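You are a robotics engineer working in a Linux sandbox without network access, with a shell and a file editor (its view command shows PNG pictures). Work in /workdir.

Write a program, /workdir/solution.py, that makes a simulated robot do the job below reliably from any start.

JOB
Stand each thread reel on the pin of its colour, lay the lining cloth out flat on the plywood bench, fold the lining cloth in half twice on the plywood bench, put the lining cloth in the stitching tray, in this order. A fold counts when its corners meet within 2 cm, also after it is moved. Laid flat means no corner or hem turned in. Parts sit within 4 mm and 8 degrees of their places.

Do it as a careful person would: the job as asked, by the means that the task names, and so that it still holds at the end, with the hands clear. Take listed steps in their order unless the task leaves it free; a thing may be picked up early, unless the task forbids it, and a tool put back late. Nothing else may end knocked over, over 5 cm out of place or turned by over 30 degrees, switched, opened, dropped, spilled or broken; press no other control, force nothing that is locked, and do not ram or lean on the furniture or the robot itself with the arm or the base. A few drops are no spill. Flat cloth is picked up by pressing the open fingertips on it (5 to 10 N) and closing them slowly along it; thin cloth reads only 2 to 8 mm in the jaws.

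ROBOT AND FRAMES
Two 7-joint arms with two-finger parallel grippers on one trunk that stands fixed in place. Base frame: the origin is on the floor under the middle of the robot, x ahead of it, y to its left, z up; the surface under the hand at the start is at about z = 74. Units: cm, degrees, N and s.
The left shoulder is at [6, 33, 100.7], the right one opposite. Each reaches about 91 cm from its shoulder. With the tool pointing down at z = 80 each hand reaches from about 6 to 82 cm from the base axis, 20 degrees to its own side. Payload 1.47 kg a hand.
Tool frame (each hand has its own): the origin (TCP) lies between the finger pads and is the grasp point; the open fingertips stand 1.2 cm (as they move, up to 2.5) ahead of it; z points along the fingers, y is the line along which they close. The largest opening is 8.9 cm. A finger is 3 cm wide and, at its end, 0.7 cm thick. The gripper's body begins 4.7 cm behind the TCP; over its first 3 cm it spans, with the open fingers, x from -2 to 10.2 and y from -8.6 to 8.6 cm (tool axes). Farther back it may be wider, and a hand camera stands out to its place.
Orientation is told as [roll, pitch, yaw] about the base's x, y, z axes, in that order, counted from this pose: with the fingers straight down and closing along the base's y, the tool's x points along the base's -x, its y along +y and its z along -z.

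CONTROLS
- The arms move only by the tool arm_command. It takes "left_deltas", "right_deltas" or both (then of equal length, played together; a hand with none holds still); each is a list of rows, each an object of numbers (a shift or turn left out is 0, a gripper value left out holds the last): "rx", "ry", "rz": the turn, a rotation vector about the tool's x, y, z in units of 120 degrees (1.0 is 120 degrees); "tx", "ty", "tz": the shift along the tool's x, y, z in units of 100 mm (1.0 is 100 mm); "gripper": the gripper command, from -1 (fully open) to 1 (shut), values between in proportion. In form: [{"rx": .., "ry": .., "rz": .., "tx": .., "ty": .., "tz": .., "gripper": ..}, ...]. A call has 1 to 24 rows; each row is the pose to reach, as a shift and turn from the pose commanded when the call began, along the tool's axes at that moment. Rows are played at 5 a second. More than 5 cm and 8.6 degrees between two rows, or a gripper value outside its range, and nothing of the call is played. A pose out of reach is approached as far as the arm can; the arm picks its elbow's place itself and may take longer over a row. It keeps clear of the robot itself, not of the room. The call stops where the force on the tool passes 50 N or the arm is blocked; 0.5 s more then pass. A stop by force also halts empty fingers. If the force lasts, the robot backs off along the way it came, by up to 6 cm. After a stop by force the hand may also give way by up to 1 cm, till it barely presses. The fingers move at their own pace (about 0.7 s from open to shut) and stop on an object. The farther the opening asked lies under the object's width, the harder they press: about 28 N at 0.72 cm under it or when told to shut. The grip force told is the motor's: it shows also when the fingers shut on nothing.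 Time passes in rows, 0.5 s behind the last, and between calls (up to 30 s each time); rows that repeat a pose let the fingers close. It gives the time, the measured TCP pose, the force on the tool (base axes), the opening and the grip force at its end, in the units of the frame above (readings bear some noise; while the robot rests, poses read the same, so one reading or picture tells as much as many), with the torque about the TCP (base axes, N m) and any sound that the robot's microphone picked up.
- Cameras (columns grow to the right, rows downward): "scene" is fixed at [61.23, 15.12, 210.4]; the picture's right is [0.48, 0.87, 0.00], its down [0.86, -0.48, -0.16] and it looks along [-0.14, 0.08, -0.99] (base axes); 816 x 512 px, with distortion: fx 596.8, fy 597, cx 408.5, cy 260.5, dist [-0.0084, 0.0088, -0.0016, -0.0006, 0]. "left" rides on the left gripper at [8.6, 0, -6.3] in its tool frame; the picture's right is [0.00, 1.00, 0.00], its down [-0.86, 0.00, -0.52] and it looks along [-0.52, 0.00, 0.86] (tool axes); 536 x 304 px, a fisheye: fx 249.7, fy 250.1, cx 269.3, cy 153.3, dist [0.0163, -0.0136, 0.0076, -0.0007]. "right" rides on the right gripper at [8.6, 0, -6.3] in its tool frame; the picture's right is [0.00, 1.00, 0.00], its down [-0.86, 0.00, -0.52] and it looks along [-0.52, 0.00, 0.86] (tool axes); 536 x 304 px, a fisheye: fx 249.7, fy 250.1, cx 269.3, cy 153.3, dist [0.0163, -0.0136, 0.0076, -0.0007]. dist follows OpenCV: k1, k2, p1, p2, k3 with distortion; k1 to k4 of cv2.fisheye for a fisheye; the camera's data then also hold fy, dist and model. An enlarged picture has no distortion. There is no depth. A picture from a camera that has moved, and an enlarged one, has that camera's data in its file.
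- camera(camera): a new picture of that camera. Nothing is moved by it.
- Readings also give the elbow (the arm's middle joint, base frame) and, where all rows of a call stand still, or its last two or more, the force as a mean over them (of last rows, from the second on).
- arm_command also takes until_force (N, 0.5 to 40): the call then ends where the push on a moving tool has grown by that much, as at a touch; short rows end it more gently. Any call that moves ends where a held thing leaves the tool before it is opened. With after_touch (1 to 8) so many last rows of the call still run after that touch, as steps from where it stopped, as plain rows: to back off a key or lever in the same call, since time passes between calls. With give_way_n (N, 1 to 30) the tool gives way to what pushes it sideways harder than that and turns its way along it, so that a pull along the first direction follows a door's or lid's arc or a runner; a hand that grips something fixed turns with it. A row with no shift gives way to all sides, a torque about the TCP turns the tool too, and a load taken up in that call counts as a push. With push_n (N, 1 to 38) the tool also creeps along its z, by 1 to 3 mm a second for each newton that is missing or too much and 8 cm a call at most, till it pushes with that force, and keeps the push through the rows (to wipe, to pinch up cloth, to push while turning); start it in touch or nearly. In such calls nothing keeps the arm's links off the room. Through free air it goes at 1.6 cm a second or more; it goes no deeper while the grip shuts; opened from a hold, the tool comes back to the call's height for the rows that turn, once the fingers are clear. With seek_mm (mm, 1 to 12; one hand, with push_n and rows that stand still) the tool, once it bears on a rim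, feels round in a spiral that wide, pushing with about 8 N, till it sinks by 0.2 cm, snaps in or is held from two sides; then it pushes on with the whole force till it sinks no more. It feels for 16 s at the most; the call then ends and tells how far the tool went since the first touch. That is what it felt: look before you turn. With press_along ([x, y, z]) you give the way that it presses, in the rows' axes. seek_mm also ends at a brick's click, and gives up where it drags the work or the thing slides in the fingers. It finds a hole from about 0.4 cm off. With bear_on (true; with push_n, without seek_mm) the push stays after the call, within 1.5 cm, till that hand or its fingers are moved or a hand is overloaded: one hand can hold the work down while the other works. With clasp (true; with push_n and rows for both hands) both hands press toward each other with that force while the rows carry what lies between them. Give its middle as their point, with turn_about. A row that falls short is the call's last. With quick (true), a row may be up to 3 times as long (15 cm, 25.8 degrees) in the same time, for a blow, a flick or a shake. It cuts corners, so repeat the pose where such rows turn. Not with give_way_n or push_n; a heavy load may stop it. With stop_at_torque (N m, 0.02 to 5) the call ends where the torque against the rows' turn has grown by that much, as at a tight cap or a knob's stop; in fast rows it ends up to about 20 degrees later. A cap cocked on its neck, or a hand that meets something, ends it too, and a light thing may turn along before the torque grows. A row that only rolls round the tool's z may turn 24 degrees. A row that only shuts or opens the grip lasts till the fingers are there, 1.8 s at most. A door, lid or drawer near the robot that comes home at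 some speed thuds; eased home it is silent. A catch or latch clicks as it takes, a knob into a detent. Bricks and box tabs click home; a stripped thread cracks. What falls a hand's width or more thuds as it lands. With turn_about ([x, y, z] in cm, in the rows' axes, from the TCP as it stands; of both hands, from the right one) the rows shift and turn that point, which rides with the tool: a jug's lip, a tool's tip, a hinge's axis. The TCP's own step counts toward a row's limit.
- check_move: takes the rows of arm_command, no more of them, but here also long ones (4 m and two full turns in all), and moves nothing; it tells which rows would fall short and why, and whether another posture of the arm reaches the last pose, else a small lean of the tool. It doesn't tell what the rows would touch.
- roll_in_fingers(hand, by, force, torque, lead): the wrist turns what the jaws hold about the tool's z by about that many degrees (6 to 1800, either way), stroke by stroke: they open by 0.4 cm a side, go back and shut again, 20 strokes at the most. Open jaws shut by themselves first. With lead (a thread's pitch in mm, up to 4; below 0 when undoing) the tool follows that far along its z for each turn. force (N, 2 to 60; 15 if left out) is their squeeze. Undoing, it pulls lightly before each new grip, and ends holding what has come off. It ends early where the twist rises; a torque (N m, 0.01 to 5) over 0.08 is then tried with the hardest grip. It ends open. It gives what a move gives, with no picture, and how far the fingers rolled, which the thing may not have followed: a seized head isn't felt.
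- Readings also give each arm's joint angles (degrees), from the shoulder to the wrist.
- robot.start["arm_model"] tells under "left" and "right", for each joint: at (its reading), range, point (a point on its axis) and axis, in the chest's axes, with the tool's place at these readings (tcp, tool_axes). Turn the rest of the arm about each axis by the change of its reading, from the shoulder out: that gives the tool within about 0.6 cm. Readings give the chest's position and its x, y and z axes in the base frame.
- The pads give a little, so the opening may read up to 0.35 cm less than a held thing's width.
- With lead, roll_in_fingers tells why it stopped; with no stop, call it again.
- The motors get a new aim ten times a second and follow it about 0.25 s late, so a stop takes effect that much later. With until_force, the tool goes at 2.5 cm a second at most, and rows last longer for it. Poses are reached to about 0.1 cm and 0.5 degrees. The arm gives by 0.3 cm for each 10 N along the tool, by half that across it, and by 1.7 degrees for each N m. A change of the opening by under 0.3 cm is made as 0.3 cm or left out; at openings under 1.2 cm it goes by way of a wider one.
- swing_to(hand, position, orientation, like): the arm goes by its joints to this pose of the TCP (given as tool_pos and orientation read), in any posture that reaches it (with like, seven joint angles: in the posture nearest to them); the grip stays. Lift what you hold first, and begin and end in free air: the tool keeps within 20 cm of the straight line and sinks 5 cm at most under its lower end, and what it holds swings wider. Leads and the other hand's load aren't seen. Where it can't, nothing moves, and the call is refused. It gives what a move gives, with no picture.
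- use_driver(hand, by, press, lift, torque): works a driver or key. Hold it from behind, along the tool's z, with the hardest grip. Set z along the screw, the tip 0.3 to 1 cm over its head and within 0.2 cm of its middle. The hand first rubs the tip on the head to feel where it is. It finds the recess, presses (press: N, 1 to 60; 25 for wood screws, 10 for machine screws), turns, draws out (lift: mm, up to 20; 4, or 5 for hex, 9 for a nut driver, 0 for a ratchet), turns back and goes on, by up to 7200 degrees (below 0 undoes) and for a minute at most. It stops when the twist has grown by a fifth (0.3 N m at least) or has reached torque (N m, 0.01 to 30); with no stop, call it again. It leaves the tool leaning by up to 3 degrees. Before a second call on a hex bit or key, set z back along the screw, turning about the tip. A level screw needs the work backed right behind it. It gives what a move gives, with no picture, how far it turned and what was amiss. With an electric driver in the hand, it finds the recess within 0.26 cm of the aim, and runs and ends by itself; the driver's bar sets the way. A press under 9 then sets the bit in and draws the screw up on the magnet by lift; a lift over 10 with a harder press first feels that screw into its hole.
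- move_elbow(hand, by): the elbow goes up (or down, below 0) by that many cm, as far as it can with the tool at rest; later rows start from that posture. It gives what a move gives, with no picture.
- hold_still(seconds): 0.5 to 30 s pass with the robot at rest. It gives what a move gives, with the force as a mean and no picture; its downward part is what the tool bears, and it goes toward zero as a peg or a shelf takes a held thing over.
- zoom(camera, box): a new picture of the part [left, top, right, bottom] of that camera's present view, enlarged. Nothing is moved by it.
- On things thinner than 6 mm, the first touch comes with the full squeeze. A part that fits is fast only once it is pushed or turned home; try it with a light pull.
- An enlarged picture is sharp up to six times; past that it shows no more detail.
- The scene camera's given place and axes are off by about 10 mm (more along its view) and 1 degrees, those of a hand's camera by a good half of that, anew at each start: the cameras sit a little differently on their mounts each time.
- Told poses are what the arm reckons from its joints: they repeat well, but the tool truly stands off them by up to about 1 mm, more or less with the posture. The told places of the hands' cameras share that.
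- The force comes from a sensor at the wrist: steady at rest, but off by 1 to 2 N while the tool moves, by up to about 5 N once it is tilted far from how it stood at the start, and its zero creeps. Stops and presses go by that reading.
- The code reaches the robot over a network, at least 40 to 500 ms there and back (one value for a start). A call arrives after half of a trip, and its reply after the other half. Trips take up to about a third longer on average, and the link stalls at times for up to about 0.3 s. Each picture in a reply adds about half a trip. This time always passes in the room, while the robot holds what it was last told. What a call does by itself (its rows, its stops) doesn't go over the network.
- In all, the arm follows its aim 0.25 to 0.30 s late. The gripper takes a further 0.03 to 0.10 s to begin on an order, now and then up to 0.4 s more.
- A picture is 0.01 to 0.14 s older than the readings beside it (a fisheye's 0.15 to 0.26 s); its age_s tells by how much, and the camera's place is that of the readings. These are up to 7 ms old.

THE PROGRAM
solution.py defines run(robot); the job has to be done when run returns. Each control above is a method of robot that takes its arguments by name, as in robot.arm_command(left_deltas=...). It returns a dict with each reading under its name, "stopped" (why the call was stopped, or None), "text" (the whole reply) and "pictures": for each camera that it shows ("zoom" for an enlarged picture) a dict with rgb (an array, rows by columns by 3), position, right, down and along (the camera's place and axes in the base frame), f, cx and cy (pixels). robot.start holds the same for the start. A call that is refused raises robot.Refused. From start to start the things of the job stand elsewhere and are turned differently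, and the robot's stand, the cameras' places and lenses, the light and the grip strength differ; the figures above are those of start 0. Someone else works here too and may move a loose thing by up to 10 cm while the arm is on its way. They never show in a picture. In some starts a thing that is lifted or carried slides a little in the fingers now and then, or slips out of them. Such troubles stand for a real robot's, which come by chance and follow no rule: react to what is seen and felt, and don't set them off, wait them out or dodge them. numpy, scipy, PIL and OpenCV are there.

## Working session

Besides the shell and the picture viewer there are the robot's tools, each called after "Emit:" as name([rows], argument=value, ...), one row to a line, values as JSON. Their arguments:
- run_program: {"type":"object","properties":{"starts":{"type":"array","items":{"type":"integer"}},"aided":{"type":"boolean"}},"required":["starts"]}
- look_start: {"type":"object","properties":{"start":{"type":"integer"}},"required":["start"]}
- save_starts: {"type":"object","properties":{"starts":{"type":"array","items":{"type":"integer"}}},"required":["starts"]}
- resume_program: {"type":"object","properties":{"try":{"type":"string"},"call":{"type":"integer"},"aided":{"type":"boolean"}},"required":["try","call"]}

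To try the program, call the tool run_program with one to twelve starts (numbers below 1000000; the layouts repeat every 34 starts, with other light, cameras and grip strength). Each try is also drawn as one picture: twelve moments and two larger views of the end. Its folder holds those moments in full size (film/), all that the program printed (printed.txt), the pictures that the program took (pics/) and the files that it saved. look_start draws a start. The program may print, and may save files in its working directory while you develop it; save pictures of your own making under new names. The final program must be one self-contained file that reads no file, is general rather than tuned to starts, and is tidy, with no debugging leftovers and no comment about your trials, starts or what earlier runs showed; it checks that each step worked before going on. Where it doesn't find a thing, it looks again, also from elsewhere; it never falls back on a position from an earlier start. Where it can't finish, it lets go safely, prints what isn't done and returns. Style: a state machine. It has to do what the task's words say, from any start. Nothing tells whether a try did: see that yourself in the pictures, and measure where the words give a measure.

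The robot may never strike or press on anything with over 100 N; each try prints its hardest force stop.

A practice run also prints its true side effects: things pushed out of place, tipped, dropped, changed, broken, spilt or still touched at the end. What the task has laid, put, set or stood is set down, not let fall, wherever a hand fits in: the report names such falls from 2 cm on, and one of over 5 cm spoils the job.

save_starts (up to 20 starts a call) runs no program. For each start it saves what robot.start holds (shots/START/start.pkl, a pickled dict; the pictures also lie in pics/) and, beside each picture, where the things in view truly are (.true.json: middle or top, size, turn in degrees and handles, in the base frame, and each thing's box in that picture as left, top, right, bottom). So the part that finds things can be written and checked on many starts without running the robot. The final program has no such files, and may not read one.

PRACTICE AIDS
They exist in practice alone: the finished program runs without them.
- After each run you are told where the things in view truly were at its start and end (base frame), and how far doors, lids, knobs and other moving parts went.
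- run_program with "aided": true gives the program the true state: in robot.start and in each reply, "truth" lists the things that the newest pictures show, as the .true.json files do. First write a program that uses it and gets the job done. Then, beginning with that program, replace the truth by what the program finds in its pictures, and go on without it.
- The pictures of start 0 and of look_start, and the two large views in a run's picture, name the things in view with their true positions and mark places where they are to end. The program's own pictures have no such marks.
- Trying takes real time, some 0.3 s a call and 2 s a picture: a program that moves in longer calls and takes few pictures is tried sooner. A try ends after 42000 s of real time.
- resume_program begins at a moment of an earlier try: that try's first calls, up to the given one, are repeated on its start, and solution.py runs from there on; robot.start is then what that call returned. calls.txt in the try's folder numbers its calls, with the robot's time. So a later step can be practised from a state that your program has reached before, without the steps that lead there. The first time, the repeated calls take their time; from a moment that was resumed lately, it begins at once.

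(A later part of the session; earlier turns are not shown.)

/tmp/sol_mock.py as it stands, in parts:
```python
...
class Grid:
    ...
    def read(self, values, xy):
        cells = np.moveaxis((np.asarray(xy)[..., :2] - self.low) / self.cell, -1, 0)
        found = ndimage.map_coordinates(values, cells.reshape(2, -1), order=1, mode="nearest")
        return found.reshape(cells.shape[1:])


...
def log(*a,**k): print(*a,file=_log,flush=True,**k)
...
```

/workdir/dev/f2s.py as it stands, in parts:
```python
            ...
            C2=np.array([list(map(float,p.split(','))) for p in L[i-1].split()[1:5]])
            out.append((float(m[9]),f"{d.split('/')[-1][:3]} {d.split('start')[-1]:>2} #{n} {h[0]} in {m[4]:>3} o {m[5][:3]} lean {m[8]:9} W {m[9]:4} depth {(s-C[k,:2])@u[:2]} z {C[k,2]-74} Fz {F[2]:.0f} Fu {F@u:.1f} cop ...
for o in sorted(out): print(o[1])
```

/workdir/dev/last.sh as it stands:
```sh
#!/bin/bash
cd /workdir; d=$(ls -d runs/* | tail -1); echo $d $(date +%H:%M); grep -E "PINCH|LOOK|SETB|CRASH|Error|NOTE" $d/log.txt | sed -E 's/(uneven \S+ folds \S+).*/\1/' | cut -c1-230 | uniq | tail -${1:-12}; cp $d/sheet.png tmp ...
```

```bash
cd /workdir/dev; python seq.py 113 | cut -c1-600; python f2s.py 113 | cut -c1-200; python ov.py 113 | cut -c1-220; for d in ../runs/113_start*; do echo -n "${d##*start}: "; grep "^  PAT" $d/log.txt | sed 's/  PAT //; s/  */ /g' | tr '\n' ';'; echo; done | cut -c1-700; grep -c "NOTE loose" ../runs/113_start*/log.txt | tr '\n' ' '
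```

```text
1 [#44 385] L [#68 1011] L [#88 1302] B [#102 1408] L [#122 1539 m1.9] B [#136 1616 m0.3] pat [#168 1617 m0.3] F1 w0.18 w0.15 [#185 805 m2.3 S0.5] L [#203 921 m3.4 S9.0] L [#223 970] L
10 [#42 428] L [#60 1529 m3.2] L [#80 1506 m2.7] B [#92 1600 m1.0] pat [#125 1606 m1.2] F1 w0.19 w0.19 [#140 817 m1.1 S1.7] F2 w0.19 [#152 794 m1.6 S2.0] L [#170 784 m4.0 S7.5] L [#188 880] Li !stopped in row 4 (right hand): t rec [#208 840] L
13 [#42 430] L [#62 1542 m2.6] L [#83 1527 m1.5] B [#96 1597 m0.9] pat [#134 1598 m0.8] F1 w0.2 w0.2 [#150 806 m0.5 S0.9] F2 w0.35 [#162 769 m3.9 S0.7] L [#181 975 m4.5 S10.3] L [#201 990 m4.7 S11.1] L !stopped in row 7 (right hand): t rec La [#221 720] Li
15 [#56 427] L [#75 1524 m2.3] L [#100 1545 m3.6] L [#118 1546 m1.9] B [#130 1614 m0.5] pat [#160 1613 m0.4] F1 w0.2 w0.2 [#176 818 m1.3 S0.8] F2 w0.56 [#190 425 m0.9 S1.9] pe [#203 428 m1.1 S1.5] P [#213 421 m0.8 S1.8] P T w0.32 [#230 410 m0.5 S1.7] pt !row 8 steps farther than a row c rec DONE
25 [#37 427] L [#55 1558 m1.2] pat [#94 1566 m0.9] F1 w0.22 w0.22 [#111 798 m1.4 S1.6] F2 w0.47 [#126 414 m1.0 S1.9] pe [#139 417 m1.0 S1.9] P [#148 414 m0.9 S2.4] P T w0.22 [#160 413 m0.9 S2.4] P T w0.22 [#171 413 m0.9 S2.6] P T w0.22 [#183 414 m0.9 S2.5] P T w0.22 [#195 414 m1.0 S2.4] P T w0.22 [#215 536] L
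29 [#32 509] L [#50 1435] L [#70 1507 m2.1] B [#82 1587 m1.6] pat [#107 1589 m1.5] F1 w0.21 w0.21 [#123 808 m0.6 S0.6] F2 w0.29 [#137 790 m1.0 S0.5] L [#155 773 m4.6 S7.1] L [#174 863 m2.7 S16.7] L [#194 936 m4.3 S10.8] L [#213 920 m4.5 S9.6] Li
32 [#23 442] L [#43 1203] L [#63 1263] L [#83 1263] L [#105 1247] B [#116 1221] L [#136 1417] L [#156 1455] L [#176 949] L [#191 559] Li
216 [#46 428] L [#66 699] L [#86 1101] L [#106 1481 m3.7] B [#118 1573 m1.1] pat [#157 1576 m0.8] F1 w0.2 w0.2 [#173 804 m1.0 S1.6] F2 w0.59 [#187 410 m0.6 S3.2] pe [#200 411 m0.6 S1.9] P [#209 407 m0.5 S2.0] P T w0.33
218 [#78 427] L [#98 1325] L [#116 1423] B [#130 1614 m1.6] pat [#166 1617 m1.5] L [#185 1504 m4.4] B [#199 1623 m1.6] pat [#236 1624 m1.5] L [#255 1519 m3.8] B [#269 1626 m1.5] pat
219 [#56 422] L [#75 1543 m2.8] L [#94 1539 m2.7] L [#112 1483 m4.5] B [#124 1525 m2.2] Li !stopped in row 3 (right hand): t rec [#141 1375] L [#161 1405 m4.9] B [#172 1471 m4.3] L [#191 1390] B [#204 1515 m2.4] L [#222 1409 m2.6] B [#233 1516 m2.8] L
220 [#65 401] L [#83 1161] L [#101 1080] L [#120 1350] B [#132 1508 m4.4] L [#152 582] L [#172 777] L [#193 1351] L [#212 1468 m3.4] B
233 [#32 509] L [#50 1294] L [#70 1507 m2.0] B [#82 1588 m1.9] pat [#107 1587 m1.7] F1 w0.2 w0.2 [#123 803 m0.7 S0.5] F2 w0.36 [#137 777 m1.9 S1.1] L [#154 861 m4.1 S7.9] L [#173 912 m3.6 S7.2] L [#192 924 m3.3 S7.3] L
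113 10 #140 l in -91 o 6.3 lean -16.   0. W 0.19 depth [4.4 4.3] z [0.1 0.2] Fz 20 Fu -2.2 cop -1.2 side 1.1 moved [6.  3.3]
113 29 #123 r in -91 o 6.3 lean -16.   0. W 0.29 depth [4.7 4.6] z [0.1 0.1] Fz 12 Fu 2.6 cop 0.9 side 1.4 moved [1.8 2.7]
113 13 #150 l in -90 o 6.3 lean -7.  0.   W 0.35 depth [5.2 4.9] z [0.1 0.9] Fz 19 Fu -0.1 cop -0.2 side 1.3 moved [2.6 3.2]
113 233 #123 r in -91 o 6.3 lean -16.   0. W 0.36 depth [4.9 4.6] z [0.1 0.1] Fz 11 Fu 2.7 cop 1.3 side 0.8 moved [2.4 2.3]
113 25 #111 r in -93 o 6.3 lean -16.   1. W 0.47 depth [3.4 4.9] z [0.1 0.1] Fz 13 Fu 3.0 cop 0.9 side 0.9 moved [1.5 1.6]
113 15 #176 r in -91 o 6.3 lean -7.  0.   W 0.56 depth [3.9 4.7] z [0.1 0.1] Fz 11 Fu 2.7 cop 1.1 side 1.2 moved [1.7 1.9]
113 216 #173 r in -92 o 6.3 lean  0. -0.   W 0.59 depth [5.  3.4] z [0.1 0.2] Fz 13 Fu 3.3 cop 1.0 side -0.4 moved [1.9 1.1]
w0.47 113  25 r-93 foa#126 a414 [0.5 0.1]|-1.4 S1.9 pae#139 a417 [ 0.4 -0.1]|-1.6 S1.9 pue#148 a414 [-0.5 -1.1]|-1.8 S2.4 put#215 a536 [21.4 20.7]|-26.5 S35.6
w0.56 113  15 r-91 foa#190 a425 [ 0.3 -0.5]|0.2 S1.9 pae#203 a428 [ 0.4 -0.4]|-0.0 S1.5 pue#213 a421 [-0.1 -0.9]|-0.2 S1.8 put#230 a410 [0.1 0.4]|0.1 S1.7
w0.59 113 216 r-92 foa#187 a410 [-0.3 -0.4]|0.3 S3.2 pae#200 a411 [0.2 0.2]|-0.1 S1.9 pue#209 a407 [0.1 0.1]|-0.3 S2.0
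1: 6 7 [0. 0. 0.4 0.5] [0. 0. 0.4 0.5];6 7 [0. 0. 0.4 0.5] [0. 0. 0.3 0.5];6 8 [0. 0. 0.3 0.5] [0. 0. 0.3 0.5];6 7 [0. 0. 0.3 0.5] [0. 0. 0.3 0.6];
10: 6 8 [0. 0.3 0. 0. ] [0. 0.3 0. 0. ];6 7 [0. 0.3 0. 0. ] [0. 0.3 0. 0. ];6 7 [0. 0.3 0. 0. ] [0. 0.2 0. 0. ];6 8 [0. 0.2 0. 0. ] [0. 0.2 0. 0. ];
13: 6 8 [0.7 0.1 1. 0. ] [0.7 0.1 1. 0. ];6 10 [0.7 0.1 1. 0. ] [0.7 0.1 0.7 0. ];6 10 [0.7 0.1 0.7 0. ] [0.7 0.1 0.7 0. ];6 7 [0.7 0.1 0.7 0. ] [0.6 0.1 0.7 0. ];
15: 6 8 [0.4 0.5 0. 0. ] [0.4 0.5 0. 0. ];6 9 [0.4 0.5 0. 0. ] [0.4 0.2 0. 0. ];6 10 [0.4 0.2 0. 0. ] [0.3 0.2 0. 0. ];6 0 [0.3 0.2 0. 0. ] [0.3 0.2 0. 0. ];16 10 [1.7 0. 0. 1.5] [1.1 0. 0. 1.2];
216: 6 8 [0.7 0. 0. 1.2] [0.7 0. 0. 1.2];6 10 [0.7 0. 0. 1.2] [0.7 0. 0. 0.9];6 10 [0.7 0. 0. 0.9] [0.7 0. 0. 0.9];6 8 [0.7 0. 0. 0.9] [0.1 0. 0. 0.9];16 10 [ 3. 2.1 0. -0.1] [ 1.7 0.8 0. -0.1];
218: 6 7 None None;6 10 None None;6 9 None None;6 7 None None;6 7 None None;6 10 None None;6 9 None None;6 8 None None;6 8 None None;6 10 None None;6 9 None None;
219: 
220: 
233: 6 7 [0. 0. 1.5 0. ] [0. 0. 1.5 0. ];6 8 [0. 0. 1.5 0. ] [0. 0. 1.2 0. ];6 0 [0. 0. 1.2 0. ] [0. 0. 1.2 0. ];6 7 [0. 0. 1.2 0. ] [0. 0. 1.2 0. ];
25: 6 8 [0. 0. 0. 0.] [0. 0. 0. 0.];6 10 [0. 0. 0. 0.] [0. 0. 0. 0.];6 8 [0. 0. 0. 0.] [0. 0. 0. 0.];6 10 [0. 0. 0. 0.] [0. 0. 0. 0.];16 10 [0.4 0. 0.1 0.3] [0.4 0. 0.1 0.4];
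29: 6 7 [0. 0. 0.5 0. ] [0. 0. 0.5 0. ];6 8 [0. 0. 0.5 0. ] [0. 0. 0.5 0. ];6 0 [0. 0. 0.5 0. ] [0. 0. 0.5 0. ];6 7 [0. 0. 0.5 0. ] [0. 0. 0.5 0. ];
32: 
../runs/113_start1/log.txt:0 ../runs/113_start10/log.txt:1 ../runs/113_start13/log.txt:0 ../runs/113_start15/log.txt:1 ../runs/113_start216/log.txt:0 ../runs/113_start218/log.txt:0 ../runs/113_start219/log.txt:0 ../runs/113_start220/log.txt:0 ../runs/113_start233/log.txt:1 ../runs/113_start25/log.txt:0 ../runs/113_start29/log.txt:1 ../runs/113_start32/log.txt:0 
```

```bash
cd /workdir/dev; python lk.py 113 29#137 29#155 29#174 29#194 29#213 233#137 233#154 233#173 233#192 13#162 13#181 13#201 10#170 10#188 1#203 1#223 219#124 219#172 219#204 219#233 218#166 218#269 220#132 220#152 32#43 32#63 32#83 32#105 32#116 32#136 32#156 32#176 size=200 cols=8 2>&1 | tail -3; grep -E "PINCH|TRAIL|LOOK" ../runs/113_start29/log.txt | sed -n '/#137/,$p' | cut -c1-190; grep -E "PINCH|LOOK" ../runs/113_start233/log.txt | sed -n '/#137/,$p' | cut -c1-190
```

```text
  LOOK #137 area 790 sides [42.96 18.98 42.76 17.64] uneven 1.0 folds 1 stuck 0 (0.5, [[22.6, 26.2, 74.1], [22.5, 26.1, 74.1], [21.4, -16.9, 74.1], [20.9, -16.8, 74.1]])
  PINCH right spot [ 35.58 -14.34] in 179 ridge True open 5.0 F 10.0 h-91 lean [-0. -0.] -> w 0.21
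  PINCH left spot [34.81 22.85] in -166 ridge True open 5.0 F 10.0 h104 lean [-0.  0.] -> w 0.6
  TRAIL hands 2 dir 4 run 42 right [58.87 -5.78 76.8 ] h-86 l[-12.  -6.] hung h-86 l[-12.  -6.] left [56.26 31.54 76.5 ] h94 l[0. 0.] hung h94 l[-39.  15.]
  LOOK #155 area 773 sides [42.87 22.02 42.71 13.97] uneven 1.2 folds None stuck 1 (0.48, [[45.1, 33.7, 75.2], [47.1, 34.3, 75.6], [40.1, -7.4, 74.1], [47.1, -8.5, 74.5]])
  PINCH right spot [59.21 -3.55] in 115 ridge False open 5.5 F 10.0 h25 lean [-6. -3.] -> w 0.29
  PINCH left spot [42.47 -3.35] in 86 ridge False open 5.5 F 10.0 h-4 lean [ 7. -0.] -> w 0.21
  TRAIL hands 2 dir -172 run 50 right [34.76  1.13 76.5 ] h-42 l[0. 0.] hung h-42 l[80. 42.] left [32.29 18.71 76.5 ] h-82 l[0. 0.] hung h-82 l[48. -5.]
  LOOK #174 area 863 sides [21.29 42.8  18.87 42.79] uneven 1.7 folds None stuck 2 (0.55, [[72.4, 14.2, 74.2], [68.6, 24.2, 74.1], [27.4, 20.5, 74.1], [38.7, 8.2, 74.3]])
  PINCH right spot [69.8  11.96] in 102 ridge False open 5.5 F 10.0 h12 lean [16.  3.] -> w 0.23
  PINCH left spot [31.92  5.1 ] in 96 ridge False open 5.5 F 10.0 h6 lean [0. 0.] -> w 1.09
  TRAIL hands 2 dir 180 run 45 right [30.55 -7.26 76.5 ] h-90 l[0. 0.] hung h-90 l[28. 10.] left [30.55 32.26 76.85] h-90 l[-28.   1.] hung h-90 l[26.  0.]
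  LOOK #194 area 936 sides [42.32 20.54 43.6  22.88] uneven 1.8 folds None stuck 0 (0.59, [[42.7, -7.5, 74.2], [46.1, -7.6, 74.1], [48.2, 33.9, 75.1], [38.2, 30.0, 74.1]])
  PINCH right spot [31.68 -6.05] in 4 ridge False open 5.5 F 10.0 h-86 lean [ 0. -0.] -> w 1.33
  PINCH left spot [30.15 31.7 ] in 2 ridge False open 5.5 F 10.0 h92 lean [-1. 42.] -> w 1.4
  TRAIL hands 2 dir 180 run 45 right [30.55 -6.56 76.5 ] h-90 l[0. 0.] hung h-90 l[34. 13.] left [30.55 31.56 76.87] h90 l[-28.   2.] hung h90 l[26.  1.]
  LOOK #213 area 920 sides [19.93 42.77 23.04 42.85] uneven 2.4 folds None stuck 0 (0.56, [[41.7, -9.7, 74.2], [43.7, -8.6, 74.1], [50.5, 32.1, 74.1], [41.0, 33.4, 74.1]])
  PINCH right spot [43.43 -5.72] in 134 ridge True open 5.0 F 10.0 h44 lean [0. 0.] -> w 0.16
  PINCH left spot [46.27 29.62] in 178 ridge True open 5.0 F 10.0 h88 lean [0. 7.] -> w 0.21
  LOOK #137 area 777 sides [41.1  18.85 42.63 17.94] uneven 1.4 folds 1 stuck 0 (0.49, [[21.9, 25.5, 74.7], [22.7, 25.9, 74.1], [21.1, -16.8, 74.1], [20.8, -16.7, 74.1]])
  PINCH right spot [ 35.54 -14.33] in -178 ridge True open 5.0 F 10.0 h-88 lean [ 0. -0.] -> w 0.2
  PINCH left spot [34.63 22.88] in -170 ridge True open 5.0 F 10.0 h100 lean [-1.  7.] -> w 0.32
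  LOOK #154 area 861 sides [22.62 43.15 17.47 42.45] uneven 1.3 folds None stuck 1 (0.54, [[47.5, 34.4, 75.5], [45.5, 33.0, 74.6], [37.6, -7.2, 74.1], [45.4, -8.6, 74.1]])
  PINCH right spot [55.05 -6.28] in 167 ridge False open 5.5 F 10.0 h-103 lean [-0. -0.] -> w 0.2
  PINCH left spot [55.88 31.47] in -146 ridge False open 5.5 F 10.0 h124 lean [-16.  23.] -> w 0.27
  LOOK #173 area 912 sides [42.17 22.16 43.46 20.71] uneven 2.3 folds None stuck 0 (0.57, [[47.5, 33.5, 75.2], [44.2, 30.1, 74.1], [42.8, -10.2, 74.1], [49.9, -9.0, 74.7]])
  PINCH right spot [58.82 -5.91] in 173 ridge False open 5.5 F 10.0 h-97 lean [-0. -0.] -> w 0.24
  PINCH left spot [57.21 31.45] in -166 ridge False open 5.5 F 10.0 h104 lean [-0.  0.] -> w 0.44
  LOOK #192 area 924 sides [42.88 21.04 43.42 21.81] uneven 1.5 folds None stuck 0 (0.58, [[45.8, 32.6, 74.1], [39.9, 29.2, 74.1], [41.3, -11.7, 74.1], [48.4, -10.2, 74.3]])
  PINCH right spot [45.13 -8.44] in 8 ridge True open 5.0 F 10.0 h-82 lean [ 0. -0.] -> w 0.2
  PINCH left spot [42.23 26.79] in 7 ridge True open 5.0 F 10.0 h97 lean [-1.  7.] -> w 0.2
```

View /workdir/tmp/a.png

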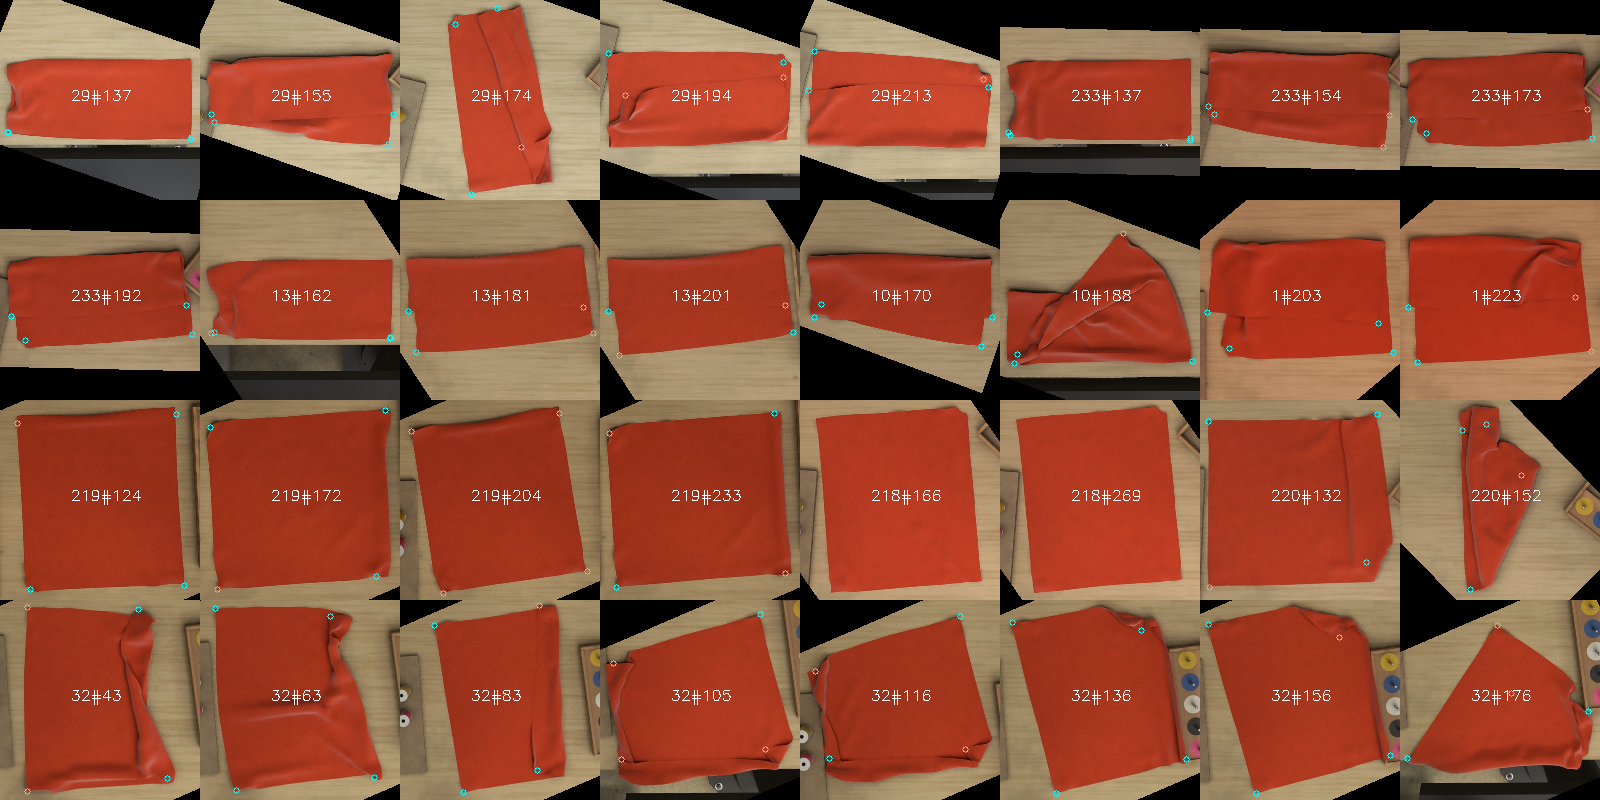

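```bash
cd /workdir/runs; for s in 113_start218 113_start219 113_start32; do echo $s; grep -E "PINCH|TRAIL|LOOK" $s/log.txt | sed -E 's/  PINCH (.)[a-z]+ spot (\[[^]]*\]) in (\S+) ridge (.).*-> w/\1\2 \3 \4 w/; s/  TRAIL hands (.) dir (\S+) run (\S+).*/T\1 dir\2/; s/  LOOK (#[0-9]+) area ([0-9]+).*uneven (\S+) folds \S+ stuck ([0-9]+).*/\1 a\2 u\3 st\4@/' | tr -s ' ' | tr '\n' ' ' | tr '@' '\n' | cut -c1-150; done; for s in 211 235; do grep -A12 -E "LOOK #(151|265) " 112_start$s/log.txt >/dev/null; grep -E "PINCH|LOOK" 112_start$s/log.txt | grep -A2 -E "LOOK #(151|265|356) " | cut -c1-110; done
```

```text
113_start218
#78 a427 u5.5 st0
 r[50.39 9.03] 42 F w 0.2 l[45.72 25.77] -14 F w 0.2 T2 dir-176 #98 a1325 u2.4 st0
 r[34.05 2.68] -2 F w 0.2 l[32.05 33.1 ] 23 F w 0.24 T2 dir-176 #116 a1423 u1.9 st0
 #130 a1614 u1.6 st0
 #166 a1617 u1.5 st0
 r[34.64 0.67] 2 F w 0.2 l[32.02 33.75] 2 F w 0.2 T2 dir-176 #185 a1504 u1.7 st0
 #199 a1623 u1.6 st0
 #236 a1624 u1.5 st0
 r[34.7 0.69] 4 F w 0.2 l[31.89 33.35] 4 F w 0.2 T2 dir-176 #255 a1519 u1.6 st1
 #269 a1626 u1.5 st1
 
113_start219
#56 a422 u9.6 st0
 r[ 41.39 -11.15] 63 F w 0.18 l[36.54 3.92] -19 F w 0.18 T2 dir-176 #75 a1543 u2.8 st0
 r[70.41 -9.05] -170 F w 0.15 l[65.7 23.37] -170 F w 0.18 T2 dir4 #94 a1539 u2.3 st0
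 r[ 28.96 -11.29] 2 F w 0.18 l[27.16 20.08] -40 F w 0.22 T2 dir-176 #112 a1483 u1.4 st1
 #124 a1525 u0.9 st1
 r[ 64.52 -12.21] -178 F w 1.07 l[62.59 20.59] -177 F w 0.33 #141 a1375 u1.0 st2
 r[64.27 -7.3 ] 106 F w 0.22 l[ 30.34 -11.42] 93 F w 0.18 T2 dir-176 #161 a1405 u2.3 st3
 #172 a1471 u1.2 st3
 r[26.2 18.72] -81 F w 0.22 l[57.47 20.01] -101 F w 0.3 T2 dir-176 #191 a1390 u0.5 st0
 #204 a1515 u0.9 st0
 r[68.88 -3.94] 99 F w 0.22 l[ 32.5 -10.18] 99 F w 0.18 T2 dir-176 #222 a1409 u2.0 st1
 #233 a1516 u1.4 st1
 r[ 61.25 -10.62] 90 F w 0.22 l[ 28.29 -12.9 ] 92 F w 0.3 T2 dir-176 
113_start32
#23 a442 u10.8 st0
 r[41.41 14.1 ] 44 F w 0.18 l[37.39 32.93] -25 F w 0.22 T2 dir180 #43 a1203 u8.8 st0
 r[33.1 14.84] 1 F w 0.18 l[31.06 43.93] 1 F w 1.37 T2 dir-176 #63 a1263 u3.4 st0
 r[64.5 21.97] 162 F w 0.37 l[65.83 47.62] -176 F w 0.15 T2 dir4 #83 a1263 u0.7 st0
 r[70.54 19.57] 139 T w 0.15 l[34.35 17.98] 83 T w 0.48 T2 dir-176 #105 a1247 u3.6 st1
 #116 a1221 u3.4 st1
 r[48.49 17.04] 61 F w 0.22 l[77.18 21.91] 104 F w 0.22 T2 dir4 #136 a1417 u5.2 st2
 r[67.98 16.05] 167 F w 0.3 l[66.98 45.85] -174 F w 0.18 T2 dir4 #156 a1455 u5.7 st0
 r[63.74 14.06] 141 F w 0.18 l[34.25 37.25] 17 F w 0.22 T2 dir-176 #176 a949 u7.9 st1
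 l[52.98 25.65] -127 F w 0.22 T1 dir4 #191 a559 u15.2 st2
 r[43.12 36.14] -80 T w 0.33 l[68.68 28.09] -112 T w 0.07 
  LOOK #151 area 815 sides [38.35 21.73 37.41 20.95] uneven 0.9 folds 0 stuck 0 (0.51, [[21.2, 24.8, 74.2], [2
  PINCH right spot [ 38.6  -10.41] in -179 ridge True open 5.0 F 10.0 h-89 lean [ 0. -0.] -> w 0.2
  PINCH left spot [38.21 21.64] in -176 ridge True open 5.0 F 10.0 h94 lean [-0.  7.] -> w 0.2
  LOOK #265 area 820 sides [38.42 21.66 37.09 21.43] uneven 0.5 folds 0 stuck 0 (0.52, [[25.6, 18.8, 74.3], [2
  PINCH right spot [ 42.63 -16.68] in -178 ridge True open 5.0 F 10.0 h-88 lean [ 0. -7.] -> w 0.2
  PINCH left spot [42.49 15.58] in -180 ridge True open 5.0 F 10.0 h90 lean [-0.  0.] -> w 0.25
--
  LOOK #356 area 805 sides [20.81 37.56 21.25 38.56] uneven 1.4 folds 0 stuck 0 (0.52, [[27.9, 19.3, 74.9], [2
  PINCH right spot [ 41.66 -15.58] in 159 ridge True open 5.0 F 10.0 h-111 lean [-3. -7.] -> w 0.2
  PINCH left spot [42.63 15.57] in -179 ridge True open 5.0 F 10.0 h91 lean [-0.  0.] -> w 0.28
```

```bash
cd /workdir; ls old | tr '\n' ' '; grep -n -B1 "self.trailed = -self.trailed" old/src_1*/h_cloth.py | cut -c1-150; cd dev; cat > us.py <<'E'
import sys,re,glob,numpy as np
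out=[]
for d in sorted(glob.glob('/workdir/runs/0[6-9]?_start*')+glob.glob('/workdir/runs/1??_start*')):
    try: L=open(d+'/log.txt').read().split('\n')
    except OSError: continue
    st='';cur=None;C=None
    for l in L:
        if l.startswith('STATE'): st=l.split()[1]
        if l.startswith('  LOOK'):
            m=re.search(r'#(\d+) area (\d+) .*uneven (\S+) folds (\S+) stuck \d+ (.*)',l)
            if not m: continue
            t=eval(m[5]); a=int(m[2])
            if cur and len(cur)==3: out.append(f"{cur[1]} | {cur[2]} -> {a} {cur[0]}")
            cur=None
            if t:
                C=np.array(t[1]); D=np.linalg.norm(C[:,None]-C,axis=2)
                if 700<a<850 and min(max(D[0,1],D[2,3]),max(D[0,3],D[1,2]))<5: cur=[f"{d.split('/')[-1]}#{m[1]} a{a}"]
        if l.startswith('  PINCH') and st=='lift_cloth' and cur:
            m=re.search(r'spot \[\s*(\S+)\s+(\S+)\s*\] in \S+ ridge (.).*-> w (\S+)',l)
            if m: cur.append(f"{'hem ' if np.linalg.norm(C[:,:2]-[float(m[1]),float(m[2])],axis=1).min()<8 else 'fold'} {m[3]} w{m[4]}")
for o in sorted(out): print(o)
E
python us.py | cut -c1-100 | head -70
```

```text
exp1 src1 src_008 src_010 src_014 src_015 src_016 src_032 src_033 src_036 src_054 src_055 src_056 src_073 src_074 src_084 src_089 src_104 src_110 src_112 src_113 old/src_110/h_cloth.py-423-        if self.folds and not self.place.in_tray(self.cloth.rim.mean(0)):
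old/src_110/h_cloth.py:424:            self.trailed = -self.trailed
--
old/src_112/h_cloth.py-437-        if self.folds and not self.place.in_tray(self.cloth.rim.mean(0)):
old/src_112/h_cloth.py:438:            self.trailed = -self.trailed
--
old/src_113/h_cloth.py-437-        if self.folds and not self.place.in_tray(self.cloth.rim.mean(0)):
old/src_113/h_cloth.py:438:            self.trailed = -self.trailed
fold F w0.2 | fold F w0.23 -> 746 074_start30#259 a819
fold F w0.2 | fold F w0.36 -> 777 074_start30#387 a760
fold F w0.2 | hem  F w0.23 -> 757 074_start30#278 a746
fold F w0.23 | fold F w0.49 -> 760 074_start30#367 a770
fold F w0.29 | fold F w1.12 -> 800 104_start3#228 a808
fold F w0.4 | fold F w0.43 -> 816 074_start23#435 a817
fold F w0.48 | fold F w0.4 -> 802 074_start9#278 a770
fold F w0.49 | fold F w0.43 -> 817 074_start23#415 a826
fold F w1.29 | fold F w0.59 -> 826 074_start23#397 a779
fold F w1.41 | fold F w0.2 -> 826 074_start9#296 a802
fold T w0.18 | fold T w0.18 -> 921 113_start1#185 a805
fold T w0.18 | fold T w0.3 -> 802 112_start219#150 a809
fold T w0.19 | fold T w0.19 -> 934 089_start5#267 a810
fold T w0.19 | fold T w0.19 -> 950 112_start206#545 a803
fold T w0.19 | fold T w0.38 -> 734 089_start28#449 a785
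fold T w0.19 | fold T w0.4 -> 784 113_start10#152 a794
fold T w0.19 | fold T w0.4 -> 869 104_start5#179 a813
fold T w0.2 | fold T w0.2 -> 1055 112_start211#151 a815
fold T w0.2 | fold T w0.2 -> 967 104_start15#159 a805
fold T w0.2 | fold T w0.23 -> 803 110_start23#295 a812
fold T w0.2 | fold T w0.25 -> 929 112_start235#265 a820
fold T w0.2 | fold T w0.28 -> 860 112_start235#356 a805
fold T w0.2 | fold T w0.32 -> 861 113_start233#137 a777
fold T w0.2 | fold T w0.4 -> 975 113_start13#162 a769
fold T w0.2 | fold T w0.43 -> 756 110_start23#462 a801
fold T w0.2 | fold T w0.53 -> 775 112_start216#369 a784
fold T w0.2 | fold T w0.72 -> 478 104_start15#281 a802
fold T w0.21 | fold T w0.21 -> 969 110_start29#410 a801
fold T w0.21 | fold T w0.32 -> 815 089_start12#135 a768
fold T w0.21 | fold T w0.52 -> 777 104_start20#168 a786
fold T w0.21 | fold T w0.6 -> 773 113_start29#137 a790
fold T w0.22 | fold T w0.22 -> 998 112_start232#190 a756
fold T w0.24 | fold T w0.48 -> 771 089_start27#159 a818
fold T w0.24 | fold T w1.2 -> 933 112_start206#183 a780
fold T w0.25 | fold T w0.19 -> 953 110_start10#139 a800
fold T w0.4 | fold T w0.19 -> 903 110_start10#230 a827
fold T w0.42 | fold T w0.19 -> 775 110_start0#354 a804
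fold T w0.48 | fold T w0.59 -> 815 112_start219#253 a778
fold T w0.59 | fold T w0.44 -> 658 104_start3#192 a810
fold T w0.67 | fold T w0.19 -> 963 089_start4#222 a781
fold T w0.84 | fold T w0.2 -> 927 104_start26#145 a826
fold T w1.33 | fold T w0.19 -> 945 089_start5#179 a773
hem  F w0.23 | hem  F w0.17 -> 860 074_start30#420 a773
hem  F w0.26 | hem  F w0.33 -> 809 074_start23#454 a816
hem  T w0.2 | hem  T w1.41 -> 1519 104_start3#247 a800
```

```bash
cd /workdir/dev; sed -e 's/m=re.search(r.#(\\d+) area (\\d+) .\*uneven/SD=max(map(float,re.search(r"sides \\[(.*?)\\]",l)[1].split())); &/' -e 's/#{n} {h\[0\]} in/#{n} len{SD:.0f} h{m[7]:>4} {h[0]} in/' f2s.py > f2t.py; python f2t.py 089 104 110 112 113 2>&1 | sed 's/len3[789]/N/; s/len4[2345]/W/; s/  */ /g' | sort -s -k4,4 | cut -c1-170; python - <<'E'
import re,glob
for r in('074','084','089'):
    f=glob.glob(f'/workdir/runs/{r}_start*/solution.py')[0]
    print(r,[l.strip()[:170] for l in open(f) if 'END_SWEEP' in l])
E
```

```text
112 219 #239 N h -1 r in -91 o 6.3 lean -7. 0. W 0.18 depth [4.7 3.9] z [0.1 0.2] Fz 13 Fu 2.4 cop 1.3 side 1.4 moved [1.6 1.3]
089 5 #155 N h 1 l in 91 o 5.9 lean -7. -0. W 0.19 depth [4.2 4.5] z [0.1 0.6] Fz 14 Fu 3.2 cop 1.7 side -1.2 moved [4.9 3. ]
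089 5 #167 N h -1 l in 89 o 5.9 lean -7. 0. W 0.19 depth [5.5 3.6] z [0.1 0.3] Fz 13 Fu 3.2 cop 1.4 side -0.9 moved [1.5 1. ]
110 4 #433 N h 0 l in 90 o 5.9 lean -7. -0. W 0.19 depth [4.3 4. ] z [0.2 0.3] Fz 16 Fu 1.6 cop 0.3 side -1.0 moved [3.4 3. ]
110 10 #115 N h 1 l in 91 o 5.9 lean -16. -0. W 0.19 depth [3.6 4.2] z [0.1 0.6] Fz 15 Fu 3.8 cop 1.8 side -0.5 moved [1.6 2.2]
089 12 #245 N h -1 r in -91 o 5.9 lean 0. -0. W 0.21 depth [3.4 4.4] z [0.1 0.1] Fz 11 Fu 2.8 cop 1.1 side 1.1 moved [3. 3.1]
089 1 #206 N h 2 l in 92 o 5.9 lean -7. -0. W 0.22 depth [3.9 4.5] z [0.1 0.5] Fz 15 Fu 3.3 cop 1.2 side -0.7 moved [1.5 2.2]
104 26 #274 N h -1 r in -91 o 5.9 lean 0. -0. W 0.23 depth [3.9 4.3] z [0.1 0.1] Fz 11 Fu 2.4 cop 1.1 side -0.7 moved [2.5 2.2]
110 0 #330 N h -0 l in 90 o 5.9 lean 0. -0. W 0.23 depth [4.1 4.1] z [0.1 1.1] Fz 18 Fu 0.4 cop 0.3 side -0.6 moved [3.3 2.6]
112 206 #169 N h -1 r in -91 o 6.3 lean 0. -0. W 0.24 depth [4.3 4.7] z [0.1 0.1] Fz 12 Fu 2.4 cop 1.7 side -0.2 moved [3.4 2.1]
089 4 #198 N h 1 l in 91 o 5.9 lean 0. 0. W 0.26 depth [4. 3.9] z [0.3 1.1] Fz 17 Fu 3.1 cop 1.9 side 0.4 moved [2.2 1.7]
089 4 #210 N h 0 l in 90 o 5.9 lean 7. 0. W 0.29 depth [4.7 4.3] z [0.4 1.3] Fz 18 Fu 2.3 cop 1.8 side 1.2 moved [1.5 1.4]
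112 210 #202 N h 2 l in 92 o 6.3 lean -16. -1. W 0.29 depth [5. 4.9] z [0.1 0.1] Fz 14 Fu 3.2 cop 1.8 side -0.8 moved [2.8 2.7]
110 27 #300 N h 2 l in 92 o 5.9 lean -7. -0. W 0.32 depth [3.6 4.4] z [0.1 0.1] Fz 14 Fu 2.5 cop 1.0 side -1.0 moved [3.5 1.9]
104 13 #117 N h 0 l in 90 o 5.9 lean -7. -0. W 0.35 depth [4.3 3.9] z [0.1 0.8] Fz 14 Fu 2.2 cop 0.5 side -1.4 moved [3. 2.1]
104 26 #288 N h 0 l in 90 o 5.9 lean -7. -0. W 0.35 depth [4.5 4. ] z [0.1 0.2] Fz 15 Fu 2.8 cop 1.2 side -1.0 moved [2.7 2.4]
110 4 #203 N h 0 l in 90 o 5.9 lean -7. -0. W 0.38 depth [3.7 4.7] z [0.4 0.4] Fz 14 Fu 2.1 cop 0.4 side -0.9 moved [1.5 1.5]
110 7 #478 N h -2 l in -92 o 5.9 lean -16. 1. W 0.38 depth [4.4 3.6] z [0.1 0.1] Fz 19 Fu -2.3 cop -1.2 side 1.0 moved [1.6 1.5]
089 12 #259 N h 1 l in 91 o 5.9 lean -7. -0. W 0.39 depth [4.7 3.4] z [0.1 1.1] Fz 13 Fu 3.0 cop 1.0 side -1.3 moved [2.3 2.6]
104 8 #187 N h -1 l in -91 o 5.9 lean -7. 0. W 0.39 depth [4.1 3.9] z [0.4 0.5] Fz 20 Fu -1.8 cop -0.9 side 1.5 moved [1.7 1.8]
104 25 #106 N h -2 r in -92 o 5.9 lean -16. 1. W 0.4 depth [3.3 4.5] z [0.1 0.1] Fz 14 Fu 2.7 cop 0.9 side 0.8 moved [1.3 1.6]
104 25 #293 N h 1 l in 91 o 5.9 lean -16. -0. W 0.4 depth [4.6 4.1] z [0.1 0.7] Fz 15 Fu 3.6 cop 1.4 side -0.9 moved [1.9 1.7]
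104 30 #151 N h -0 l in -90 o 5.9 lean -16. 0. W 0.4 depth [4.7 4.2] z [0.1 0.7] Fz 19 Fu -1.5 cop -1.3 side 0.6 moved [1.4 1.4]
112 207 #463 N h -2 r in -92 o 6.3 lean -7. 0. W 0.4 depth [4.9 4.1] z [0.7 1.4] Fz 10 Fu 1.9 cop 0.5 side 1.1 moved [1.7 1.3]
112 232 #309 N h -0 l in -90 o 6.3 lean -16. 0. W 0.4 depth [4.8 4.5] z [0.1 0.2] Fz 23 Fu -0.2 cop -0.7 side 0.8 moved [1.4 1.7]
104 11 #210 N h -1 l in -91 o 5.9 lean -16. 0. W 0.41 depth [4. 2.3] z [0.1 0.2] Fz 23 Fu 0.0 cop -0.5 side 1.1 moved [1.5 1.2]
104 32 #128 N h -1 l in -91 o 5.1 lean -16. 0. W 0.41 depth [4.5 4.3] z [0.1 0.2] Fz 18 Fu 1.4 cop 0.1 side 0.7 moved [1.5 1.6]
112 219 #391 N h -1 r in -91 o 6.3 lean -7. 0. W 0.41 depth [4.1 4.9] z [0.1 0.1] Fz 12 Fu 2.3 cop 1.5 side 1.3 moved [2.9 3.4]
089 23 #190 N h 6 r in -84 o 5.1 lean 0. 0. W 0.43 depth [3.9 4.4] z [0.4 0.6] Fz 12 Fu 1.8 cop -1.8 side 0.3 moved [1.6 1.7]
104 13 #238 N h 1 l in 91 o 5.9 lean -7. -0. W 0.44 depth [3.9 4.5] z [0.6 0.6] Fz 15 Fu 2.6 cop 1.9 side -1.3 moved [1.6 1.4]
112 220 #148 N h -1 l in -91 o 6.3 lean -7. 0. W 0.44 depth [5. 4.] z [0.1 0.2] Fz 20 Fu -2.5 cop -1.0 side 1.2 moved [2.1 1.9]
112 220 #413 N h 0 l in -90 o 6.3 lean 0. 0. W 0.44 depth [4.6 4.2] z [0.2 0.2] Fz 20 Fu -0.6 cop 0.0 side -0.3 moved [2.1 2. ]
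089 4 #324 N h 1 l in 91 o 5.9 lean 0. 0. W 0.45 depth [4.2 4.1] z [0.6 0.7] Fz 17 Fu 2.6 cop 1.4 side 0.8 moved [1.7 1.4]
089 27 #292 N h 1 l in 91 o 5.9 lean -7. -0. W 0.45 depth [4.3 3.4] z [0.4 0.7] Fz 13 Fu 2.9 cop 0.8 side -1.2 moved [1.8 1.9]
113 25 #111 N h -3 r in -93 o 6.3 lean -16. 1. W 0.47 depth [3.4 4.9] z [0.1 0.1] Fz 13 Fu 3.0 cop 0.9 side 0.9 moved [1.5 1.6]
112 211 #241 N h -1 r in -91 o 6.3 lean 0. -0. W 0.48 depth [4.9 4.8] z [0.1 0.1] Fz 12 Fu 3.4 cop 2.0 side 0.0 moved [1.9 2.3]
089 32 #191 N h -1 l in -91 o 5.1 lean -16. 0. W 0.52 depth [4.4 3.7] z [0.1 0.2] Fz 19 Fu 1.6 cop 0.1 side 0.7 moved [1.5 1.6]
110 29 #124 N h -2 r in -92 o 5.9 lean -7. 0. W 0.52 depth [3.8 4.6] z [0.1 0.1] Fz 12 Fu 3.5 cop 1.2 side 0.9 moved [1.7 1.9]
110 18 #242 N h -0 r in -90 o 5.9 lean -7. 0. W 0.53 depth [4.4 3.6] z [0.1 0.2] Fz 12 Fu 3.2 cop 1.2 side 1.7 moved [1.5 1.6]
112 210 #411 N h 0 l in 90 o 6.3 lean -16. -0. W 0.53 depth [5.1 4.2] z [0.1 0.5] Fz 12 Fu 2.4 cop 0.9 side -0.5 moved [1.7 1.7]
112 233 #171 N h -0 r in -90 o 6.3 lean -7. 0. W 0.53 depth [4.5 4.4] z [0.1 0.3] Fz 12 Fu 2.9 cop 1.2 side 1.4 moved [1.5 1.9]
089 1 #218 N h 0 l in -90 o 5.9 lean -7. -0. W 0.55 depth [3.7 4.4] z [0.4 0.5] Fz 22 Fu -0.7 cop -1.1 side 1.1 moved [1.8 1.8]
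104 1 #125 N h -1 r in -91 o 5.9 lean -7. 0. W 0.55 depth [4.3 3.7] z [0.1 0.2] Fz 12 Fu 2.8 cop 1.3 side 1.6 moved [1.6 1.2]
113 15 #176 N h -1 r in -91 o 6.3 lean -7. 0. W 0.56 depth [3.9 4.7] z [0.1 0.1] Fz 11 Fu 2.7 cop 1.1 side 1.2 moved [1.7 1.9]
089 18 #169 N h -1 l in -91 o 5.1 lean 0. -0. W 0.6 depth [4.4 3.6] z [0.1 0.2] Fz 19 Fu 1.4 cop -3.6 side 0.3 moved [1.2 1.5]
110 29 #503 N h -2 r in -92 o 5.9 lean -7. 0. W 0.6 depth [4.6 3.9] z [0.1 0.6] Fz 12 Fu 3.4 cop 1.4 side 1.0 moved [1.8 1.4]
112 235 #447 N h -1 r in -91 o 6.3 lean 0. -0. W 0.64 depth [4.1 4.6] z [0.5 0.6] Fz 13 Fu 3.0 cop 1.2 side 0.6 moved [1.7 1.6]
112 218 #147 N h -1 r in -91 o 6.3 lean 0. -0. W 0.68 depth [5. 4.1] z [0.1 0.2] Fz 12 Fu 3.5 cop 1.3 side -0.5 moved [1.4 1.5]
089 28 #437 W h 0 l in -90 o 5.9 lean -7. -0. W 0.19 depth [4.5 4.3] z [0.3 0.3] Fz 21 Fu 0.3 cop 0.1 side 1.0 moved [2.2 4.1]
113 10 #140 W h -1 l in -91 o 6.3 lean -16. 0. W 0.19 depth [4.4 4.3] z [0.1 0.2] Fz 20 Fu -2.2 cop -1.2 side 1.1 moved [6. 3.3]
112 216 #355 W h -1 r in -91 o 6.3 lean 0. -0. W 0.2 depth [4.2 4.8] z [0.9 1.2] Fz 13 Fu 2.6 cop 2.2 side -0.3 moved [2.3 2.2]
089 12 #121 W h -1 r in -91 o 5.9 lean 0. -0. W 0.23 depth [4.2 4.4] z [0.1 0.2] Fz 12 Fu 3.1 cop 0.7 side 0.5 moved [4.9 2.7]
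110 21 #315 W h -1 l in -91 o 5.9 lean -7. 0. W 0.24 depth [4.1 4.1] z [0.1 0.2] Fz 20 Fu -1.1 cop 0.1 side 1.4 moved [4.4 2.4]
104 3 #346 W h -1 l in -91 o 5.9 lean -16. 0. W 0.29 depth [4.2 3.9] z [0.1 0.3] Fz 24 Fu 0.3 cop -0.5 side 0.7 moved [2. 2.2]
104 20 #156 W h -1 l in -91 o 5.9 lean 0. -0. W 0.29 depth [3.9 4.2] z [0.1 0.6] Fz 18 Fu -0.7 cop -0.1 side 0.4 moved [2.4 2.1]
113 29 #123 W h -1 r in -91 o 6.3 lean -16. 0. W 0.29 depth [4.7 4.6] z [0.1 0.1] Fz 12 Fu 2.6 cop 0.9 side 1.4 moved [1.8 2.7]
112 226 #214 W h 2 l in 92 o 6.3 lean -7. -0. W 0.32 depth [5. 3.7] z [0.9 1.4] Fz 13 Fu 3.5 cop 2.0 side -1.6 moved [3.2 1.7]
089 28 #136 W h -1 l in -91 o 5.9 lean -7. 0. W 0.35 depth [1.9 4.6] z [0.1 0.1] Fz 23 Fu -0.3 cop -0.4 side 1.4 moved [1. 2.4]
113 13 #150 W h -0 l in -90 o 6.3 lean -7. 0. W 0.35 depth [5.2 4.9] z [0.1 0.9] Fz 19 Fu -0.1 cop -0.2 side 1.3 moved [2.6 3.2]
112 207 #179 W h -1 r in -91 o 6.3 lean -7. 0. W 0.36 depth [4.6 4.6] z [0.1 0.1] Fz 10 Fu 2.2 cop 1.7 side 1.8 moved [2.5 2.4]
113 233 #123 W h -1 r in -91 o 6.3 lean -16. 0. W 0.36 depth [4.9 4.6] z [0.1 0.1] Fz 11 Fu 2.7 cop 1.3 side 0.8 moved [2.4 2.3]
110 33 #308 W h -1 l in -91 o 5.9 lean -7. 0. W 0.38 depth [4.3 4.1] z [0.1 0.2] Fz 21 Fu 0.7 cop -0.3 side 1.3 moved [1.6 1.5]
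110 10 #387 W h 2 l in 92 o 5.9 lean -16. -1. W 0.4 depth [4.5 3.9] z [0.1 0.1] Fz 15 Fu 3.3 cop 0.7 side -0.9 moved [1.6 1.6]
110 21 #339 W h -0 l in 90 o 5.9 lean -7. 0. W 0.44 depth [4.5 4.2] z [0.1 0.5] Fz 14 Fu 2.6 cop 1.3 side -1.0 moved [1.8 1.7]
110 7 #238 W h 0 r in 90 o 5.9 lean 0. 0. W 0.45 depth [4.7 4.6] z [0.1 0.2] Fz 2 Fu -0.6 cop 8.6 side -3.4 moved [1.2 1.3]
112 216 #169 W h -3 r in -93 o 6.3 lean 0. -0. W 0.48 depth [5.1 4.4] z [0.1 0.1] Fz 12 Fu 3.0 cop 1.5 side -0.7 moved [2.5 2.2]
089 7 #258 W h 2 r in 92 o 5.9 lean 0. 0. W 0.49 depth [4.3 4.2] z [0.1 0.2] Fz 19 Fu -2.4 cop -1.2 side 0.6 moved [2. 1.9]
113 216 #173 W h -2 r in -92 o 6.3 lean 0. -0. W 0.59 depth [5. 3.4] z [0.1 0.2] Fz 13 Fu 3.3 cop 1.0 side -0.4 moved [1.9 1.1]
089 33 #135 W h -1 l in -91 o 5.9 lean 0. -0. W 0.66 depth [4. 3.7] z [0.1 0.2] Fz 21 Fu -1.0 cop -0.1 side -0.4 moved [2.4 1.8]
074 []
084 []
089 []
```

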